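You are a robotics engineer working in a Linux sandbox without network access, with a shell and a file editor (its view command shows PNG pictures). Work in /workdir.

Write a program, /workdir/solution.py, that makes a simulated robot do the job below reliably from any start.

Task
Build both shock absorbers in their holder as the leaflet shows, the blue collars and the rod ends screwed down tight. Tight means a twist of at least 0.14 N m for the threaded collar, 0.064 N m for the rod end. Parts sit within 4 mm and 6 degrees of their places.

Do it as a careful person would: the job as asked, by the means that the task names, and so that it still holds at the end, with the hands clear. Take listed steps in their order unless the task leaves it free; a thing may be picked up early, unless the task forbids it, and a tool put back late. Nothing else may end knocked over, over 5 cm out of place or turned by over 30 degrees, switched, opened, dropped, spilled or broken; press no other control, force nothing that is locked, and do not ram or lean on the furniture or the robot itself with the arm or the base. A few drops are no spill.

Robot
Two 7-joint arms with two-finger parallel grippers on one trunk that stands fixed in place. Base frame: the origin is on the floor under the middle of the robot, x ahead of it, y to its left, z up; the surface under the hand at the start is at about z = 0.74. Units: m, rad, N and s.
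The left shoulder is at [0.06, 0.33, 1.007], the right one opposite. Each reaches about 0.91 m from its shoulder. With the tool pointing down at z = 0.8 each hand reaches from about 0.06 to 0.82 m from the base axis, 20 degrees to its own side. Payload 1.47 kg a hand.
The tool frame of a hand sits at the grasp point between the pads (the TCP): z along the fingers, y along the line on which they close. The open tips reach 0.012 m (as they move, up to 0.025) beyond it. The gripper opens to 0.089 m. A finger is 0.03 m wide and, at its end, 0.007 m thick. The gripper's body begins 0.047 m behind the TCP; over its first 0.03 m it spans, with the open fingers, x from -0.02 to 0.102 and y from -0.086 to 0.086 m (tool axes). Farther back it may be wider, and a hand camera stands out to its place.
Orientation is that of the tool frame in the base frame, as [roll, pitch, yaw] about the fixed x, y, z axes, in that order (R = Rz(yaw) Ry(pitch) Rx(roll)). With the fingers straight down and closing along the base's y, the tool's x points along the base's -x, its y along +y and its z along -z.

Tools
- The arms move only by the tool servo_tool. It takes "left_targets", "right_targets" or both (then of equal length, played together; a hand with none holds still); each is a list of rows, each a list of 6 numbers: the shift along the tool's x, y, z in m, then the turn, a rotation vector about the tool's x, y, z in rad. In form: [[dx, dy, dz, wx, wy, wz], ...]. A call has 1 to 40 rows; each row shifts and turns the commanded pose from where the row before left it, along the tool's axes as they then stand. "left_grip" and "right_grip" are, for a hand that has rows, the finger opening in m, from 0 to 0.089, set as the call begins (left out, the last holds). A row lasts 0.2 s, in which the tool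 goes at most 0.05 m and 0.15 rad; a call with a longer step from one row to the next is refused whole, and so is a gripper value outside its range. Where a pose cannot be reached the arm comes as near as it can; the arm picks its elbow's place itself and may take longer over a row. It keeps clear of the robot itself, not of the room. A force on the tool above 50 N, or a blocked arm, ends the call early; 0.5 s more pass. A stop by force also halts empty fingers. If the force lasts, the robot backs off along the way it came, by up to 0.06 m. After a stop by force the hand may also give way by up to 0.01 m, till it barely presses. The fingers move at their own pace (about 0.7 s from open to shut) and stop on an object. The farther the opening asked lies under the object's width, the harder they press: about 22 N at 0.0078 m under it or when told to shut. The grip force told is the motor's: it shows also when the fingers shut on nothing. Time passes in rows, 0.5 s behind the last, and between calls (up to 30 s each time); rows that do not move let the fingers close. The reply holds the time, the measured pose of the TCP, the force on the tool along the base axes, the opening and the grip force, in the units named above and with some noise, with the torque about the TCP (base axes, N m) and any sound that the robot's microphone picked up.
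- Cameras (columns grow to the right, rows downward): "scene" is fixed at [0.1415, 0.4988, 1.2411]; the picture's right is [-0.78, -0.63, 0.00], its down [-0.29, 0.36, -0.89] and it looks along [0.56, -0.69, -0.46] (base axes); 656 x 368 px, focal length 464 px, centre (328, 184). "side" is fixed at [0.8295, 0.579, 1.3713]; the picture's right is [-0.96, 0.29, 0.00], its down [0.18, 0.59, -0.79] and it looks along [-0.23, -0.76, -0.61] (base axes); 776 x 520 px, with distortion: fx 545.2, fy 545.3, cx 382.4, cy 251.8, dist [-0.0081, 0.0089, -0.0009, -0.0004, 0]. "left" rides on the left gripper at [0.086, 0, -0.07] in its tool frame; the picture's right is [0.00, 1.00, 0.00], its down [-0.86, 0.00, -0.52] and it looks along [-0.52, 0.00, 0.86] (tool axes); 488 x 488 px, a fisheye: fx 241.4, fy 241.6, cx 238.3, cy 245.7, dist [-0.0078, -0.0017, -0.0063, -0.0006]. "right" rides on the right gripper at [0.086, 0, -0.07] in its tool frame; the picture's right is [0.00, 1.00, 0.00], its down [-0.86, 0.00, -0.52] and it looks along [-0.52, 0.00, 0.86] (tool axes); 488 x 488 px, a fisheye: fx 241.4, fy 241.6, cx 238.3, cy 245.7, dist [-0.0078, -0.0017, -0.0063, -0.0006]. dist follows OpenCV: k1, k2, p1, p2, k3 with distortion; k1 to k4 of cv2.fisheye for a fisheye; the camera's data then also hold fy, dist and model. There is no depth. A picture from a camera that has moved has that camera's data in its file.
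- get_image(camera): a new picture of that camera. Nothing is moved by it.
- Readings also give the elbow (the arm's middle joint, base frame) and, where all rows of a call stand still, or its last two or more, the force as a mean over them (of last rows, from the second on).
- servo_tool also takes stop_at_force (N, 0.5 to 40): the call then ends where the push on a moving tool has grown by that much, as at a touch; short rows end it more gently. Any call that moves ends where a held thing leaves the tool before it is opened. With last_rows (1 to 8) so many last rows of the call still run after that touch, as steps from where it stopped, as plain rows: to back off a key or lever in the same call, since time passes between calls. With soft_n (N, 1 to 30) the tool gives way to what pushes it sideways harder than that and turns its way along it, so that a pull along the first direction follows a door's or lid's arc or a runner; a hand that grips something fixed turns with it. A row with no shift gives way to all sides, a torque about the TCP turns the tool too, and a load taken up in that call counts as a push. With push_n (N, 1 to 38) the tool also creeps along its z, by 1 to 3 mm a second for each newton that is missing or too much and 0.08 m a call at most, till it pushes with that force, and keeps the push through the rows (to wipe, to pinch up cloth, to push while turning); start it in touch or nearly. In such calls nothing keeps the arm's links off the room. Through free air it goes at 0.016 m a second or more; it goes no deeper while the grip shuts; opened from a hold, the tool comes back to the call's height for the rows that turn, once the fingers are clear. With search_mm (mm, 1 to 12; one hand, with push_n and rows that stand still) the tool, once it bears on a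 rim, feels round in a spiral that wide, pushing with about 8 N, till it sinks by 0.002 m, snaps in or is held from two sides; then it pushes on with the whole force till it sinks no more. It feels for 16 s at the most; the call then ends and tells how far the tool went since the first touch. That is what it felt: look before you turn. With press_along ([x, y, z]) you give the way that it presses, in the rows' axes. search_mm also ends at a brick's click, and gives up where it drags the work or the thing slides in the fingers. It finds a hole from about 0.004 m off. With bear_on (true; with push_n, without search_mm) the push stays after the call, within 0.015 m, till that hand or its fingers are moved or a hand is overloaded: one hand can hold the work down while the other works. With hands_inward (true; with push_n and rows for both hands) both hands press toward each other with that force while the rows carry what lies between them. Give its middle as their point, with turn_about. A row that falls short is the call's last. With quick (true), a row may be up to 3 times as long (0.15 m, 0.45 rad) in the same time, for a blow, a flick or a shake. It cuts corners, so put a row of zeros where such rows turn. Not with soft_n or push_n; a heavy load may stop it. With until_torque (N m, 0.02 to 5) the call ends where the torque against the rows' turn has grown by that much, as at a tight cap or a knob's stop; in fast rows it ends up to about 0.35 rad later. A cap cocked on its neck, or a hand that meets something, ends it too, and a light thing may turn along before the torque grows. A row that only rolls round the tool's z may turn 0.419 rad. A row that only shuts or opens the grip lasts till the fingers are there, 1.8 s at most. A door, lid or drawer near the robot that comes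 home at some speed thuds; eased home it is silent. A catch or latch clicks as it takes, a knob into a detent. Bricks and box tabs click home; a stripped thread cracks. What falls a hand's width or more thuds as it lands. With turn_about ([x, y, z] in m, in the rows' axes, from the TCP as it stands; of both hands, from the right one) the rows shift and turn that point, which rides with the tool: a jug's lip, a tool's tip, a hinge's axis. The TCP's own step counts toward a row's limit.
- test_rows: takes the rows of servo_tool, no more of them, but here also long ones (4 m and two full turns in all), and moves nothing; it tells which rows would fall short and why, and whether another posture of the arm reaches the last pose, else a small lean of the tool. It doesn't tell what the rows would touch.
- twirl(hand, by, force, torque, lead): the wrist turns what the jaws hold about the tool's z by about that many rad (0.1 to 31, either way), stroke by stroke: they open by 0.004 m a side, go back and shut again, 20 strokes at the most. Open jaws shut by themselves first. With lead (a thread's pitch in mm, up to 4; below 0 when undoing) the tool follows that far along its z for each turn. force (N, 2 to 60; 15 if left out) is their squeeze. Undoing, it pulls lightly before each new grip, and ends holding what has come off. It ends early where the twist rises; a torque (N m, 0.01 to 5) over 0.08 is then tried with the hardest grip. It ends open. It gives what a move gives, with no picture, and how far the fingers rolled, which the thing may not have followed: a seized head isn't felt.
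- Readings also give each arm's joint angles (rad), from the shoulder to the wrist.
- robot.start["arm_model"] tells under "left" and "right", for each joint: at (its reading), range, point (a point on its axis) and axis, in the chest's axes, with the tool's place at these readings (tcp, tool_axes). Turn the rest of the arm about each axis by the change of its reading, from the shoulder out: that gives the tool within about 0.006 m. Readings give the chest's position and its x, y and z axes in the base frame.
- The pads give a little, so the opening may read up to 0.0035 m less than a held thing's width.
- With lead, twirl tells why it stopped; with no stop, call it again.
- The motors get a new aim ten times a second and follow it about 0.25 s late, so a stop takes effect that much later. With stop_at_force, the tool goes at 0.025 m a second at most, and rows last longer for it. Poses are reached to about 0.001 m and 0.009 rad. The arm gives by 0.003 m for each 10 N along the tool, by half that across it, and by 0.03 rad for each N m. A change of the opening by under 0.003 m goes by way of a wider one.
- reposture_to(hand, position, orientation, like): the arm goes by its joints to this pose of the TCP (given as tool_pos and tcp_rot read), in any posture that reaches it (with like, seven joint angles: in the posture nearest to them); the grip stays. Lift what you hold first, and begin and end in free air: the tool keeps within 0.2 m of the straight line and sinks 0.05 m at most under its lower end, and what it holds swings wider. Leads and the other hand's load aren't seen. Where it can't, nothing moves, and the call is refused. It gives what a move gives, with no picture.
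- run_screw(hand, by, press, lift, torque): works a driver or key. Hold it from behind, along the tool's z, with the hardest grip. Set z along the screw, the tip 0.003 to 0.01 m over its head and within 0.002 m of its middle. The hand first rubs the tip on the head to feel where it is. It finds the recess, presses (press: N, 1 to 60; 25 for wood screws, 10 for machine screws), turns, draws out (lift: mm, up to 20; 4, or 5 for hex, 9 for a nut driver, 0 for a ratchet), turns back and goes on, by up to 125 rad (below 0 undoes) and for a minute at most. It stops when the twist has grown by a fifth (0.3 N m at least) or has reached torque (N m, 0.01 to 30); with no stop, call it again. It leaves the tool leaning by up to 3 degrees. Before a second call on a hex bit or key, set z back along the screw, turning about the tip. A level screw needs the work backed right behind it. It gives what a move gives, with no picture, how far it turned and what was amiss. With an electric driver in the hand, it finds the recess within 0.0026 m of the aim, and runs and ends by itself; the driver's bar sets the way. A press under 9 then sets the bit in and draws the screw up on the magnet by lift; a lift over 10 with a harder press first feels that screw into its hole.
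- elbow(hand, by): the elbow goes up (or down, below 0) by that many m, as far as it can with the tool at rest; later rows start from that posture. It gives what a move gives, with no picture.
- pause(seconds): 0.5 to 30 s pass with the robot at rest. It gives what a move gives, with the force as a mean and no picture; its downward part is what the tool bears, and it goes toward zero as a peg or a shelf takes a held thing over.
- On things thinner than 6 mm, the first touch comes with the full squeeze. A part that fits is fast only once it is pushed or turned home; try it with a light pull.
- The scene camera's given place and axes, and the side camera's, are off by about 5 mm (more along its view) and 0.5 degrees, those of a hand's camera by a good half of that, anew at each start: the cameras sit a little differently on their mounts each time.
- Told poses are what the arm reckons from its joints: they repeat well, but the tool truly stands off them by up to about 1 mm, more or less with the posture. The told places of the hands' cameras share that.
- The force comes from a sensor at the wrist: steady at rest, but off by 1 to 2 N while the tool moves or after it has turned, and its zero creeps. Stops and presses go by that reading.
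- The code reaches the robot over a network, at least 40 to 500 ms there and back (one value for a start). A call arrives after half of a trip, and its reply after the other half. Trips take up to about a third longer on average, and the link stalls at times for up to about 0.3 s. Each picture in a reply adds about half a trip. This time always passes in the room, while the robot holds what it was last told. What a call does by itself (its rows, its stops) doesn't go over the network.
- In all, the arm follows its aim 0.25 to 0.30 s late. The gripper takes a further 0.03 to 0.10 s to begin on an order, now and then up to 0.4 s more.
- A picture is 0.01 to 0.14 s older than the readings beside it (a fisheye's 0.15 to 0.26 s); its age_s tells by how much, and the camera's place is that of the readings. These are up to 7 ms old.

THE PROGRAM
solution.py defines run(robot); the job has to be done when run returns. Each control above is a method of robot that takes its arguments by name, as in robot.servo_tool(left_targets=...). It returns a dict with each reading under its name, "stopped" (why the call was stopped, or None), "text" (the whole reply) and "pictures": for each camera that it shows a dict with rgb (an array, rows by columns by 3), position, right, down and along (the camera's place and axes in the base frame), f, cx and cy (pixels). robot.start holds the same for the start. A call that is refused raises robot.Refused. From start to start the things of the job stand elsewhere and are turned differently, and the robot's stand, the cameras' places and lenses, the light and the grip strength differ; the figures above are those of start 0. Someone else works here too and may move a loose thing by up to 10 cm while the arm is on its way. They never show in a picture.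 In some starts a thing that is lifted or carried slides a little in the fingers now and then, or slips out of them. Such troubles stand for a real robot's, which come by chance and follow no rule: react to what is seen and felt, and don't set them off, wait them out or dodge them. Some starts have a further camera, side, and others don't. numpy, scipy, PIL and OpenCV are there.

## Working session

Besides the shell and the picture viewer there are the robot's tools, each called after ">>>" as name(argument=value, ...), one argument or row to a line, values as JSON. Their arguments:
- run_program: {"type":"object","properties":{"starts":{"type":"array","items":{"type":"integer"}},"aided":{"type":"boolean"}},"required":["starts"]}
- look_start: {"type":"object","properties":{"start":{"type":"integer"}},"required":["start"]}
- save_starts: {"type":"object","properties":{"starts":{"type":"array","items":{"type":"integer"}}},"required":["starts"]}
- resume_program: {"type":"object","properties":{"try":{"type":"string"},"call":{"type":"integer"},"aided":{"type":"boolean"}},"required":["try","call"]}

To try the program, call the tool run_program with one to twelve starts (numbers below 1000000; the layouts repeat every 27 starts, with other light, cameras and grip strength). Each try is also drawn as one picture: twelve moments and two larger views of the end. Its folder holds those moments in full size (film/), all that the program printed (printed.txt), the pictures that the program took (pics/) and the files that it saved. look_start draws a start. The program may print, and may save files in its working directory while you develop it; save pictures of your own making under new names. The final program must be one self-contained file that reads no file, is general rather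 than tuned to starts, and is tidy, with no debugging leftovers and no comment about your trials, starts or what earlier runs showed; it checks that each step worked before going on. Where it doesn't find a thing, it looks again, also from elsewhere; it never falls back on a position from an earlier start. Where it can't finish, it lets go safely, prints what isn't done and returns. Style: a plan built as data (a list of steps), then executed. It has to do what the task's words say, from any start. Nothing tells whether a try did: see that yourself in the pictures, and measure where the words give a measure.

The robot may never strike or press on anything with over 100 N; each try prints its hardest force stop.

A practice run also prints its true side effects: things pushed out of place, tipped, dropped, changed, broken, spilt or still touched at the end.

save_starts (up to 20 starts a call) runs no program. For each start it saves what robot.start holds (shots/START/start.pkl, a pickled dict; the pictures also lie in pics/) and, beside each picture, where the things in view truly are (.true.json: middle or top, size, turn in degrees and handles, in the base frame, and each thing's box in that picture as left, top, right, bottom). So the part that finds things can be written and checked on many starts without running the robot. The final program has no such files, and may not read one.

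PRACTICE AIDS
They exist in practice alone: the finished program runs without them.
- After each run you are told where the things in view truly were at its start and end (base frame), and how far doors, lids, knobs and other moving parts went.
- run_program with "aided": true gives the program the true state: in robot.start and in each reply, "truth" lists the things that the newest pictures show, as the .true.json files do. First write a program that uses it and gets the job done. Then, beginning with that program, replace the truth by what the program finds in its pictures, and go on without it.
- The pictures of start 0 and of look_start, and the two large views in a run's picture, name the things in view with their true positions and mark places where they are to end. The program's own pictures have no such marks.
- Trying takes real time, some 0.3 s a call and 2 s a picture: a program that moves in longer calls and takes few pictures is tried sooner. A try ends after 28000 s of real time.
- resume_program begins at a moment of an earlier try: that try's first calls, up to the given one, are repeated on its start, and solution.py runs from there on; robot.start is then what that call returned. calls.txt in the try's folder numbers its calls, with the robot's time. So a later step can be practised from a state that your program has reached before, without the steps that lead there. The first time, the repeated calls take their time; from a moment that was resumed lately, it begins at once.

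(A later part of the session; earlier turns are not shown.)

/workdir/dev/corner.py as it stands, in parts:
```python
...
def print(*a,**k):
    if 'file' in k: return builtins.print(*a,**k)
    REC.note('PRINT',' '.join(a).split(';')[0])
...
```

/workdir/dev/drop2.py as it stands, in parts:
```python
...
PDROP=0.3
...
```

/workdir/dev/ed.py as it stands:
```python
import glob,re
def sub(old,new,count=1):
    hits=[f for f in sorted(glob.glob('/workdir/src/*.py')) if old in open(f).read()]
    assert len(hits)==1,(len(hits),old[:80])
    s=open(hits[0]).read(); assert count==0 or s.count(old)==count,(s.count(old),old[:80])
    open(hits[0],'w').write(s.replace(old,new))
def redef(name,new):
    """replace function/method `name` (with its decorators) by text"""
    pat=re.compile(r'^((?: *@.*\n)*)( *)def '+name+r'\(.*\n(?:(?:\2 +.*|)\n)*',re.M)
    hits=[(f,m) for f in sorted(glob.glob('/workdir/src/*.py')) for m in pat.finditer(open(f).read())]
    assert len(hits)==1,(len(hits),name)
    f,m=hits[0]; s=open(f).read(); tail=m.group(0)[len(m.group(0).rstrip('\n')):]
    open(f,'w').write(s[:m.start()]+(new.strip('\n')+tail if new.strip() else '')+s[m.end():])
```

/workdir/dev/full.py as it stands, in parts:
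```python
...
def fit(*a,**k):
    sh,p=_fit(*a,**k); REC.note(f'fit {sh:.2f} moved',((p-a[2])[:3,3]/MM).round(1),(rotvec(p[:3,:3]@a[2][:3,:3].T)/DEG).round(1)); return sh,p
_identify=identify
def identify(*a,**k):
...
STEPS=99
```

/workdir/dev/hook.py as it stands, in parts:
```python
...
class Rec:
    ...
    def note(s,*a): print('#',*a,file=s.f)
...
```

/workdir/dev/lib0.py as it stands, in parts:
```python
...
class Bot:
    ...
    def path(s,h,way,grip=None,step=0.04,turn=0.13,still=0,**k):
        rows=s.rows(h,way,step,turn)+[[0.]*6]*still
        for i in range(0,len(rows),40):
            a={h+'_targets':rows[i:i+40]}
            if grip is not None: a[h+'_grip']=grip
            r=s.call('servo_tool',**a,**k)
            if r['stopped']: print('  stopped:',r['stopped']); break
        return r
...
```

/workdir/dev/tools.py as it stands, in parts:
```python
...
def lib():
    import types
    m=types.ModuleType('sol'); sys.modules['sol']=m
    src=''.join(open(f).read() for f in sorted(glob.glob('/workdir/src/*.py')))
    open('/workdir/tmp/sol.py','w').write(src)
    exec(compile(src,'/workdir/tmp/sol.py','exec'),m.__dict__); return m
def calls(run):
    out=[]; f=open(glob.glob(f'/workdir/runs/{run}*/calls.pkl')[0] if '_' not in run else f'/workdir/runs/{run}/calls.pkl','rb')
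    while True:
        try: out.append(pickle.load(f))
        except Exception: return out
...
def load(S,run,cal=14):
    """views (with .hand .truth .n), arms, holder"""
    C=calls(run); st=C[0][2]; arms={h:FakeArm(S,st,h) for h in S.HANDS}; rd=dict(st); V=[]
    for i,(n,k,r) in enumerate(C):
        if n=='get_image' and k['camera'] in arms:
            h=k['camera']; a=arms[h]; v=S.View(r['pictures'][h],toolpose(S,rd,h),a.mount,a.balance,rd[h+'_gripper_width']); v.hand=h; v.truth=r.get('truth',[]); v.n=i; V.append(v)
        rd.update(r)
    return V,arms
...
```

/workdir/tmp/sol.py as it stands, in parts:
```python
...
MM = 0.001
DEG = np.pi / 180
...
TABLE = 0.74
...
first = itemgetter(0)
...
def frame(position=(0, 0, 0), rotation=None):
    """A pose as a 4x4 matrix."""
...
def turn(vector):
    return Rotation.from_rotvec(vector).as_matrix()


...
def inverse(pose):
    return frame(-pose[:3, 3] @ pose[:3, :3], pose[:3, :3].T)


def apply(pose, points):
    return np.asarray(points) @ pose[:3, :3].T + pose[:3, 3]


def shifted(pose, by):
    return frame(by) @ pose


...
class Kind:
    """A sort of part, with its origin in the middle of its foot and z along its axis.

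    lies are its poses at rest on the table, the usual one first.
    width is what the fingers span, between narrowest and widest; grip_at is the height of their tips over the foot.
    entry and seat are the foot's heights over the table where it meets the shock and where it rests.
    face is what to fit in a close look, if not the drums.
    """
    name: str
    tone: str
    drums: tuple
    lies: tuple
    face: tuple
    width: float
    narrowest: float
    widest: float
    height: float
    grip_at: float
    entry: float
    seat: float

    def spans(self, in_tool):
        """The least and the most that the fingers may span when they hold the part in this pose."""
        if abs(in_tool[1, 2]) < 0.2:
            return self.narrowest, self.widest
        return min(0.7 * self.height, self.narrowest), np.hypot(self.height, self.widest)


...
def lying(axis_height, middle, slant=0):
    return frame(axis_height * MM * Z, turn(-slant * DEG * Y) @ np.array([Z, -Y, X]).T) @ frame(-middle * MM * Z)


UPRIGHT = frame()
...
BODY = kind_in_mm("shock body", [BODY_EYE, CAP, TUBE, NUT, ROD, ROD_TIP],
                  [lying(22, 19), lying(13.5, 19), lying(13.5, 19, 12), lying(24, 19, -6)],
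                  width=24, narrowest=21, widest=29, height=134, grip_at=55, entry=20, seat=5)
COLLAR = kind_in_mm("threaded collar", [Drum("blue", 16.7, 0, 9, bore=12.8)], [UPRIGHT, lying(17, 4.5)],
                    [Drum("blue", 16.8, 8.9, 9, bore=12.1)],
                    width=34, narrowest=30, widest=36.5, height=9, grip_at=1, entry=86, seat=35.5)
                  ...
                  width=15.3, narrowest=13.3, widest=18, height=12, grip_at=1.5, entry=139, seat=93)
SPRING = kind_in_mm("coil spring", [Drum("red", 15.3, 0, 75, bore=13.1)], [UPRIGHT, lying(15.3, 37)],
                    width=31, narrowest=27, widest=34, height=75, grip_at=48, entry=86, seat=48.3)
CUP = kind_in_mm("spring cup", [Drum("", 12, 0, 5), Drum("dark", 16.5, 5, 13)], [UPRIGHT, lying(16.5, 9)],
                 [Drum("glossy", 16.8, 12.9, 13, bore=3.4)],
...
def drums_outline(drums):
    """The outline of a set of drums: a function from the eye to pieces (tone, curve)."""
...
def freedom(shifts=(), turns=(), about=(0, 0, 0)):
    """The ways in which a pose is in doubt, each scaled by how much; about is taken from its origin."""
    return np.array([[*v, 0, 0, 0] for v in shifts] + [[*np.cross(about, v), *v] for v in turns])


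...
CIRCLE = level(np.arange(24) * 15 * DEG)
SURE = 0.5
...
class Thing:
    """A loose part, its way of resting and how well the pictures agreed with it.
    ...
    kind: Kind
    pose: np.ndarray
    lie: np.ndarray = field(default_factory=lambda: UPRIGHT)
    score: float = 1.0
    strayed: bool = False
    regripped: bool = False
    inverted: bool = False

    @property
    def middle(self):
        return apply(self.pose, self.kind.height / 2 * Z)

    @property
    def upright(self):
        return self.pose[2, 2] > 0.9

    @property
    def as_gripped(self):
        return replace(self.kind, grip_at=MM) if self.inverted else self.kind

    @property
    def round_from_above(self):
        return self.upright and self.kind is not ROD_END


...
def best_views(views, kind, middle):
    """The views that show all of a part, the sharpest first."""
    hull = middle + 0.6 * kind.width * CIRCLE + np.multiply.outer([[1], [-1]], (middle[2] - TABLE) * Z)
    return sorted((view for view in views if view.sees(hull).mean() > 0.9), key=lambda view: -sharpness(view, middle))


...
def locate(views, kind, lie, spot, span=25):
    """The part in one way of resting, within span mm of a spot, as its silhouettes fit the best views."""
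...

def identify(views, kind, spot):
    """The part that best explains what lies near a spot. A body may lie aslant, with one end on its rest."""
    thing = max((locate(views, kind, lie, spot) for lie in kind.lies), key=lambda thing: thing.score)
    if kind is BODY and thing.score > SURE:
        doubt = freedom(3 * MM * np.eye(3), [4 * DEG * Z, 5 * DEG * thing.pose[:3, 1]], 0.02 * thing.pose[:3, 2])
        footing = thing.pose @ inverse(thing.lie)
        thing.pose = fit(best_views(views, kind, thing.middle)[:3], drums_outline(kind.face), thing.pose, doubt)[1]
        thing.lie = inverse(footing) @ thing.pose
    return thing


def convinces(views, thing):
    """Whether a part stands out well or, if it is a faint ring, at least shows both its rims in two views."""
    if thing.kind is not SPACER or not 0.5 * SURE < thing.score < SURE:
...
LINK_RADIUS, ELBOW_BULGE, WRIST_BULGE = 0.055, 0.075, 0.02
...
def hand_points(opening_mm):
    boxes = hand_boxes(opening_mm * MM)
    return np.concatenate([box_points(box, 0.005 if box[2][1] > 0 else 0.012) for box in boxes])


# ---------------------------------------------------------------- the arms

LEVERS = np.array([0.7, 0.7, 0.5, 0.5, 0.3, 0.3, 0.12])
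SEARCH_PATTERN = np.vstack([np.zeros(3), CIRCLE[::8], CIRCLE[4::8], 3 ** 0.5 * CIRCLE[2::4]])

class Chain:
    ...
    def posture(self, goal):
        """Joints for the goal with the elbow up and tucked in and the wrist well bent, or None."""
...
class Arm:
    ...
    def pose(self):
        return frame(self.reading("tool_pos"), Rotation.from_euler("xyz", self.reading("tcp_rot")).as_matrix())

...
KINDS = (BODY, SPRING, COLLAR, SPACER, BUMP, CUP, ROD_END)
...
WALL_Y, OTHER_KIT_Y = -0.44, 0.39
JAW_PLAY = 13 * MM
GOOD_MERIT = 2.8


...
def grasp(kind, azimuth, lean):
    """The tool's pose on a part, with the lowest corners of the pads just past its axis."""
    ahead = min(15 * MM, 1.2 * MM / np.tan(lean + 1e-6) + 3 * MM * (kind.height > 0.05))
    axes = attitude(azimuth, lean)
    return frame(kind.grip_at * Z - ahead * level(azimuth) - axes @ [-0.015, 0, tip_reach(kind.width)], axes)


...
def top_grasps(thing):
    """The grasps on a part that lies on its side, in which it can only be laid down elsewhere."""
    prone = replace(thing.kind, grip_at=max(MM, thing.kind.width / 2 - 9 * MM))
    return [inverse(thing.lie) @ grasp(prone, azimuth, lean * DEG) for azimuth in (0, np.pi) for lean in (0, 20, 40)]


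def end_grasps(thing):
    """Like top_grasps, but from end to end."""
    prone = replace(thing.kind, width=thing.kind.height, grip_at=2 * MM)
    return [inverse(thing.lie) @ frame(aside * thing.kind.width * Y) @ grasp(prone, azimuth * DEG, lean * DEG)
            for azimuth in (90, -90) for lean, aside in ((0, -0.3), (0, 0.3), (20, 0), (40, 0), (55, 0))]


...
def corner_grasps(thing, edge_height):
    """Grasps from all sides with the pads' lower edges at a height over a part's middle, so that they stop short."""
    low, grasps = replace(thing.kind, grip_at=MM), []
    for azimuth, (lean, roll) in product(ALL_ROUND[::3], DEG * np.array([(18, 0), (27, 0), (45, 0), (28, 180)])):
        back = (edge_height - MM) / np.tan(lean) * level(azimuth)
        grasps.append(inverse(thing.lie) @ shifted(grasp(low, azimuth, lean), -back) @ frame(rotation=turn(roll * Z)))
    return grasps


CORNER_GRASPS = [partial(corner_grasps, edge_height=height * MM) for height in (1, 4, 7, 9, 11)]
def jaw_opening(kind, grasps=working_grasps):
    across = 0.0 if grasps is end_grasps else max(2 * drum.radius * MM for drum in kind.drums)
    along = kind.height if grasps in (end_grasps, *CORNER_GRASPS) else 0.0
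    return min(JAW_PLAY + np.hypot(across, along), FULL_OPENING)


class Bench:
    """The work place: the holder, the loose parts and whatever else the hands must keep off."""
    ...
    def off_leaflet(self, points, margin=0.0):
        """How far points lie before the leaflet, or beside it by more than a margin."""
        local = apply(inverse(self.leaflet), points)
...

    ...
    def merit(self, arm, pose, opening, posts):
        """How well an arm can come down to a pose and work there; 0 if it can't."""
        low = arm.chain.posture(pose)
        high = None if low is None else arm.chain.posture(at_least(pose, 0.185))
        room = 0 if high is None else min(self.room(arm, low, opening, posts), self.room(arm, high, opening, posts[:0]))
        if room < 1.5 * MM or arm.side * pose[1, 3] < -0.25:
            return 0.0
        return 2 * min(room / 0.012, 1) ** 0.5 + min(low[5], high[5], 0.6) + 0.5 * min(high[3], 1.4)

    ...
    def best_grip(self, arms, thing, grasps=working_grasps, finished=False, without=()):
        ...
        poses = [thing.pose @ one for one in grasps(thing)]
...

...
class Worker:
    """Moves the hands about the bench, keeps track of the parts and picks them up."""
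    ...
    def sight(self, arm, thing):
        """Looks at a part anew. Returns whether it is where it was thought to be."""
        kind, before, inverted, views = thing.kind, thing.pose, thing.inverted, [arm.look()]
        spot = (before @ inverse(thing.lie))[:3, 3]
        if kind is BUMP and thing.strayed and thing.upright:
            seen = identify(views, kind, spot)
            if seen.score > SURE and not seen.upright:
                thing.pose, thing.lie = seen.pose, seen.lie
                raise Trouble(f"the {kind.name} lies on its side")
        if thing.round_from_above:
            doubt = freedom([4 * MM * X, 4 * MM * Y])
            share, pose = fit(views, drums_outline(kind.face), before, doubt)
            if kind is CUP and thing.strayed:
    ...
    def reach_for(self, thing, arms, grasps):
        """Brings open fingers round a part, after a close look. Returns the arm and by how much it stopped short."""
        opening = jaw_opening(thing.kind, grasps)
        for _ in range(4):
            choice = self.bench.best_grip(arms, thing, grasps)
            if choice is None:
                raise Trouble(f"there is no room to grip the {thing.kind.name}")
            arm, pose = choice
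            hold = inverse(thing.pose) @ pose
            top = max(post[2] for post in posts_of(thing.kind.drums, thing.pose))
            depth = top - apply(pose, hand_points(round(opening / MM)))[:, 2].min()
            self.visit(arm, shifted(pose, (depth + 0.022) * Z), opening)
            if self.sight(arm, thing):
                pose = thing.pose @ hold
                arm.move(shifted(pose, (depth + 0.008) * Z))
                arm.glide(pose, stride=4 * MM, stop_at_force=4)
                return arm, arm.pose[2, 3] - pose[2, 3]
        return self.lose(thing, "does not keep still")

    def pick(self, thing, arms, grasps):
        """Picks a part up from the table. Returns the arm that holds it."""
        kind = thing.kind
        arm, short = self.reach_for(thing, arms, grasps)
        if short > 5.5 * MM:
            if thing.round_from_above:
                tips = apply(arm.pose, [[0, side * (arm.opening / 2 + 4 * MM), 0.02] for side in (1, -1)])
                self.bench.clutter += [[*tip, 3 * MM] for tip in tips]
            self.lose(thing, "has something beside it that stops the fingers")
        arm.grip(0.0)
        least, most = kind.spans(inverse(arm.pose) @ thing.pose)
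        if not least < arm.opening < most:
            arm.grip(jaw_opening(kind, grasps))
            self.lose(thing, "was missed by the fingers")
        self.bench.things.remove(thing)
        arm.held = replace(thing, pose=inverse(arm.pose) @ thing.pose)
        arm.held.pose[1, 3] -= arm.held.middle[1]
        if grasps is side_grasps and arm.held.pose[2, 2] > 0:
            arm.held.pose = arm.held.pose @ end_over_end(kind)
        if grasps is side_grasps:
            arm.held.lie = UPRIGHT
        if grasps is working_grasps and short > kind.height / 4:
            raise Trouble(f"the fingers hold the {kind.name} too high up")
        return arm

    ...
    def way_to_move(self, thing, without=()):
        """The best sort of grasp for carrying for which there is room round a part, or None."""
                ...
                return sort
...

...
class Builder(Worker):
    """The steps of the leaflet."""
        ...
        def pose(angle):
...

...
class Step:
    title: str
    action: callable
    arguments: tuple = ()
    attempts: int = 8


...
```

View /workdir/tmp/a.png

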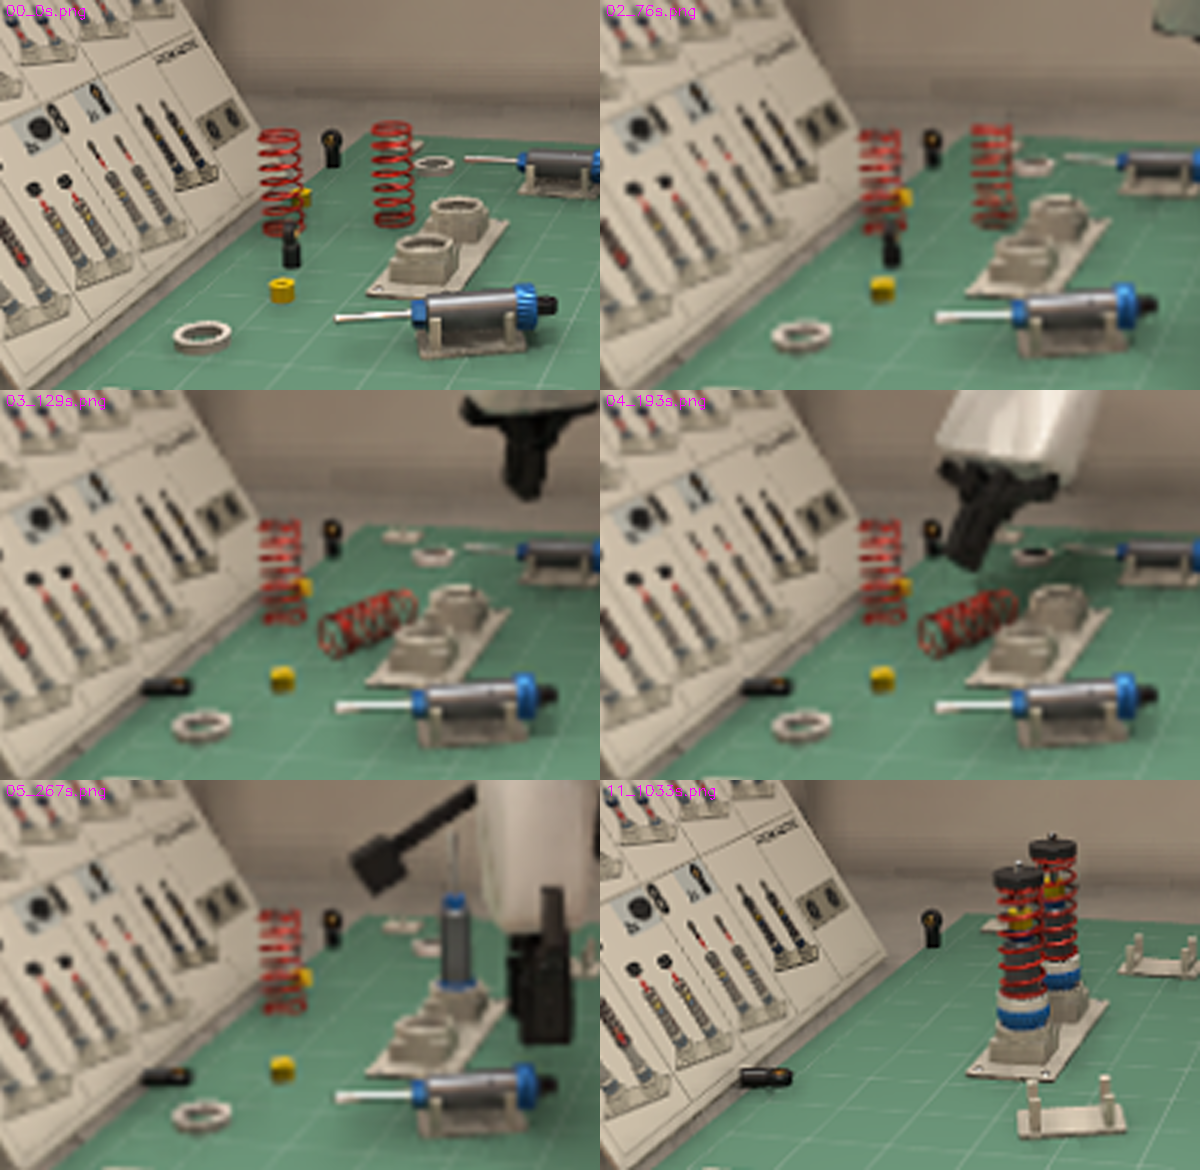

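```bash
cd /workdir && cat > tmp/e.py <<'E'
from ed import *
sub('''bore=13.1)], [UPRIGHT, lying(15.3, 37)],
''','''bore=13.1)],
                    [UPRIGHT, lying(15.3, 37), lying(27, 37, 20), lying(37, 37, 45)],
''')
sub("lies are its poses at rest on the table, the usual one first.","lies are its poses at rest: first the usual one, then flat on the table, then any others.")
sub('''    @property
    def as_gripped(self):''','''    @property
    def unpropped(self):
        """Its way of resting if nothing held it up."""
        return self.kind.lies[1] if self.kind in (BODY, SPRING) and not self.upright else self.lie

    @property
    def footing(self):
        """The pose of the ground under it."""
        return self.pose @ inverse(self.lie)

    @property
    def as_gripped(self):''')
redef('identify','''
def identify(views, kind, spot):
    """The part that best explains what lies near a spot. A body may lie aslant, with one end on its rest."""
    thing = max((locate(views, kind, lie, spot) for lie in kind.lies), key=lambda thing: thing.score)
    if kind is SPRING and not thing.upright:
        return locate(views, kind, thing.lie, thing.footing[:3, 3])
    views, footing = best_views(views, kind, thing.middle)[:3], thing.footing
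    if kind is BODY and thing.score > SURE and views:
        doubt = freedom(3 * MM * np.eye(3), [4 * DEG * Z, 5 * DEG * thing.pose[:3, 1]], 0.02 * thing.pose[:3, 2])
        thing.pose = fit(views, drums_outline(kind.face), thing.pose, doubt)[1]
        thing.lie = inverse(footing) @ thing.pose
    return thing
''')
sub("        spot = (before @ inverse(thing.lie))[:3, 3]\n","        spot = thing.footing[:3, 3]\n")
sub('''    return [inverse(thing.lie) @ grasp(prone, azimuth, lean * DEG) for azimuth in (0, np.pi) for lean in (0, 20, 40)]''',
'''    return [inverse(thing.unpropped) @ grasp(prone, azimuth, lean * DEG)
            for azimuth in (0, np.pi) for lean in (0, 20, 40)]''')
sub("[inverse(thing.lie) @ frame(aside","[inverse(thing.unpropped) @ frame(aside")
sub("low, grasps = replace(thing.kind, grip_at=MM), []","kind, grasps = thing.as_gripped if thing.upright else replace(thing.kind, grip_at=MM), []")
sub("shifted(grasp(low, azimuth, lean), -back)","shifted(grasp(kind, azimuth, lean), -back)")
sub("arm.held = replace(thing, pose=inverse(arm.pose) @ thing.pose)","arm.held = replace(thing, pose=inverse(arm.pose) @ thing.pose, lie=thing.unpropped)")
sub("        low = arm.chain.posture(pose)\n","        low = arm.chain.posture(pose) if pose[2, 2] < -np.cos(MOST_LEAN) else None\n")
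sub("JAW_PLAY = 13 * MM\n","JAW_PLAY = 13 * MM\nMOST_LEAN = 70 * DEG\n")
sub("attempts: int = 8","attempts: int = 12")
E
./py tmp/e.py && ./fin && cat > tmp/sl.py <<'E'
from tools import *
S=lib(); globals().update({k:v for k,v in vars(S).items() if not k.startswith('__')})
class R: start=pickle.load(open('shots/0/start.pkl','rb'))
B=Builder(R); h=frame([.63,-.06,TABLE]); B.bench=b=Bench(h,h@frame(0.158*X)); k=SPRING
for s in b.shocks.values(): s.parts=[BODY,COLLAR]
g=np.random.default_rng(0)
for lie in (2,3):
    o=''
    for i in range(16):
        t=Thing(k,h@frame([.1,-.2+.4*i/15,0],turn(g.normal(0,15)*DEG*Z))@k.lies[lie],k.lies[lie])
        P=np.vstack([apply(t.pose@d.place,MM*(d.radius*CIRCLE+z*Z)) for d in k.drums for z in (d.foot,d.top)])
        t.pose=shifted(t.pose,b.off_leaflet(P).min()/np.cos(30*DEG)*X)
        w=B.way_to_move(t) or next((c for c in CORNER_GRASPS if b.best_grip(B.arms,t,c)),None)
        if w:
            p=b.best_grip(B.arms,t,w)[1]; o+=f" {getattr(w,'__name__','C')[0]}{np.degrees(np.arccos(-p[2,2]))*np.sign(p[2,0]):.0f}/{(apply(p,hand_points(44))[:,2].min()-TABLE)*1000:.0f}"
        else: o+=' .'
    print(lie,o)
E
./py tmp/sl.py
cat > dev/res.py <<'E'
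RESUME={300:('034_start300',256),147:('032_start147',413),95:('031_start95',428),75:('030_start75',447)}[_N]; STEPS=1
E
./mk dev/full.py dev/corner.py dev/res.py
```

```text
unused ['__call__'] 1876
2  t20/15 t20/15 t20/15 s-57/-29 t20/15 t20/15 t20/15 t20/15 t20/15 t20/15 t20/15 t20/15 t20/15 s-57/-29 s-57/-29 s-57/-29
3  t-25/24 t-25/24 C-28/2 C27/2 t-25/24 C18/2 C18/2 C18/2 C18/2 C27/2 t-25/24 t65/27 t-25/24 t-25/24 C45/2 t-25/24
```

>>> resume_program(
  try="034_start300",
  call=256,
  aided=true,
)

```text
start 300: the program ran to its end; ended at 734 s after 54 calls; force stops 0; side effects: none; picture: runs/035_start300/film.png
truly, at the start (base frame, m): shock body middle [0.68, 0.053, 0.762], turned -112.0 degrees; preload spacer middle [0.576, -0.02, 0.744], turned 81.0 degrees; bump stop middle [0.503, -0.006, 0.746], turned -172.0 degrees; coil spring middle [0.576, 0.199, 0.777], turned 45.0 degrees; spring cup middle [0.75, -0.188, 0.746], turned 168.0 degrees; shock body middle [0.52, -0.193, 0.762], turned -115.0 degrees; preload spacer middle [0.533, -0.276, 0.744], turned 152.0 degrees; bump stop middle [0.693, -0.139, 0.746], turned -92.0 degrees; coil spring middle [0.742, -0.242, 0.777], turned -169.0 degrees; spring cup middle [0.678, -0.26, 0.746], turned 133.0 degrees; threaded collar middle [0.728, -0.026, 0.744], turned 75.0 degrees; rod end middle [0.67, 0.236, 0.756], turned 168.0 degrees; threaded collar middle [0.563, -0.089, 0.744], turned -140.0 degrees; rod end middle [0.466, -0.026, 0.756], turned -65.0 degrees; shock rest middle [0.508, -0.187, 0.752], turned -115.0 degrees; shock rest middle [0.667, 0.059, 0.752], turned -112.0 degrees
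truly, at the end (base frame, m): shock body middle [0.68, 0.053, 0.762], turned -112.0 degrees; preload spacer middle [0.576, -0.02, 0.744], turned 81.0 degrees; bump stop middle [0.629, 0.029, 0.746], turned 5.0 degrees; coil spring middle [0.45, 0.181, 0.777], turned -90.0 degrees; spring cup middle [0.489, -0.339, 0.746], turned 93.0 degrees; shock body middle [0.52, -0.193, 0.762], turned -115.0 degrees; preload spacer middle [0.533, -0.276, 0.744], turned 152.0 degrees; bump stop middle [0.693, -0.139, 0.746], turned -92.0 degrees; coil spring middle [0.742, -0.242, 0.777], turned -169.0 degrees; spring cup middle [0.678, -0.26, 0.746], turned 133.0 degrees; threaded collar middle [0.728, -0.026, 0.744], turned 75.0 degrees; rod end middle [0.67, 0.236, 0.756], turned 168.0 degrees; threaded collar middle [0.563, -0.089, 0.744], turned -140.0 degrees; rod end middle [0.466, -0.026, 0.756], turned -65.0 degrees; speed controller middle [0.58, 0.35, 0.75], turned -90.0 degrees; post collar middle [0.525, 0.405, 0.744], turned -90.0 degrees
```

```bash
cd /workdir && cat > cd_ <<'E'
#!/bin/bash
cd /workdir; for r in runs/$1_*; do echo -n "--- ${r#runs/$1_start} "; cat $r/calls.log | grep -E "PRINT|FOUND|PICK|LAY|Error" | sed -E 's/# PRINT [^:]*: (the )?/!/; s/# FOUND .* z\[.*\] yaw[-0-9.]* ([0-9.]+) (.*) true yaw[-0-9.]* (tilt.*)/F(\1 \2 \3)/; s/# PICK .* ([a-z])[a-z]*_grasps/P\1/; s/# PICK .*: 0.0*([0-9]+)[0-9]*\}/PC\1/' | tr '\n' ' ' | sed -E 's/threaded |preload |coil |shock | stop//g'; echo; done
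E
chmod +x cd_; ./cd_ 035; cat > tmp/e.py <<'E'
from ed import *
sub("JAW_PLAY = 13 * MM\nMOST_LEAN = 70 * DEG\n","JAW_PLAY = 13 * MM\n")
sub("        low = arm.chain.posture(pose) if pose[2, 2] < -np.cos(MOST_LEAN) else None\n","        low = arm.chain.posture(pose) if lowest(pose, opening) > TABLE - 2 * MM else None\n")
sub('''0.005 if box[2][1] > 0 else 0.012) for box in boxes])
''','''0.005 if box[2][1] > 0 else 0.012) for box in boxes])


def lowest(pose, opening):
    """The height of the lowest point of the hand and the wrist."""
    return min(apply(pose, hand_points(round(opening / MM)))[:, 2].min(), apply(pose, -0.2 * Z)[2] - 1.3 * LINK_RADIUS)
''')
sub("depth = top - apply(pose, hand_points(round(opening / MM)))[:, 2].min()","depth = top - lowest(pose, opening)")
E
./py tmp/e.py && ./fin && ./py tmp/sl.py && ./py - <<'E'
import sys; sys.path.insert(0,'/workdir/dev')
from tools import *
S=lib(); globals().update({k:v for k,v in vars(S).items() if not k.startswith('__')})
for k in KINDS:
    for i,lie in enumerate(k.lies):
        t=Thing(k,lie,lie); o=[]
        for g in ([working_grasps,top_grasps] if k is BODY else [working_grasps,carrying_grasps,CORNER_GRASPS[2]] if t.upright else [side_grasps,top_grasps,end_grasps,CORNER_GRASPS[2]]):
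            o.append(getattr(g,'__name__','C')[0]+str(sorted({round(lowest(t.pose@p,jaw_opening(k,g))*1000) for p in g(t)})))
        print(k.name,i,*o)
E
./mk dev/full.py dev/corner.py dev/res.py
```

```text
--- 300 F(0.85 err[-0.6, -0.6, 0.4] tilt135 gap 17) Pt Ps Pw !GOT spring # PRINT Both absorbers are built. 
unused ['__call__'] 1880
2  t20/15 t20/15 t20/15 t20/15 t20/15 t20/15 t20/15 t20/15 t20/15 t20/15 t20/15 t20/15 t20/15 t20/15 t20/15 t20/15
3  t-25/24 t-25/24 C-28/2 C27/2 t-25/24 C18/2 C18/2 C18/2 C18/2 C27/2 t-25/24 t65/27 t-25/24 t-25/24 C45/2 t-25/24
shock body 0 w[1, 7, 10, 13] t[12, 13]
shock body 1 w[-7, -2, 2, 5] t[4]
shock body 2 w[-11, -6, -3, 0] t[1, 3, 5, 6]
shock body 3 w[6, 11, 15] t[13, 14, 15]
coil spring 0 w[49] c[49] C[57, 59, 60]
coil spring 1 s[2, 3] t[7, 8] e[5, 6, 7] C[10, 12, 13]
coil spring 2 s[-29, -14, 25, 27] t[15, 17, 18, 21, 22] e[0, 1] C[10, 12, 13]
coil spring 3 s[-77, -67, 45] t[-9, 14, 21, 24, 27, 32] e[-7, -6, -5] C[10, 12, 13]
threaded collar 0 w[2] c[2] C[2]
threaded collar 1 s[2, 5] t[9] e[2] C[2]
preload spacer 0 w[2] c[2] C[2]
preload spacer 1 s[3, 4] t[8, 9] e[2] C[2]
bump stop 0 w[2] c[2] C[2]
bump stop 1 s[2] t[1] e[2] C[1]
spring cup 0 w[6] c[6, 7] C[7]
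spring cup 1 s[3, 4] t[8, 9] e[2] C[2]
rod end 0 w[6] c[6, 25] C[8]
rod end 1 s[-5, 0] t[1] e[3] C[3]
rod end 2 s[4, 5] t[1] e[3] C[3]
```

```bash
cd /workdir && cat > dev/pk.py <<'E'
if _N==200: PDROP=0
_pk0=Worker.pick
def _pk1(s,t,arms,g):
    if g is not working_grasps: REC.note('PICK',t.kind.name,getattr(g,'__name__',None) or g.keywords)
    return _pk0(s,t,arms,g)
Worker.pick=_pk1
E
./mk dev/full.py dev/drop2.py dev/pk.py; df -h /workdir | tail -1; du -sh runs
```

```text
/dev/vda        252G   15G   67G  18% /
12G	runs
```

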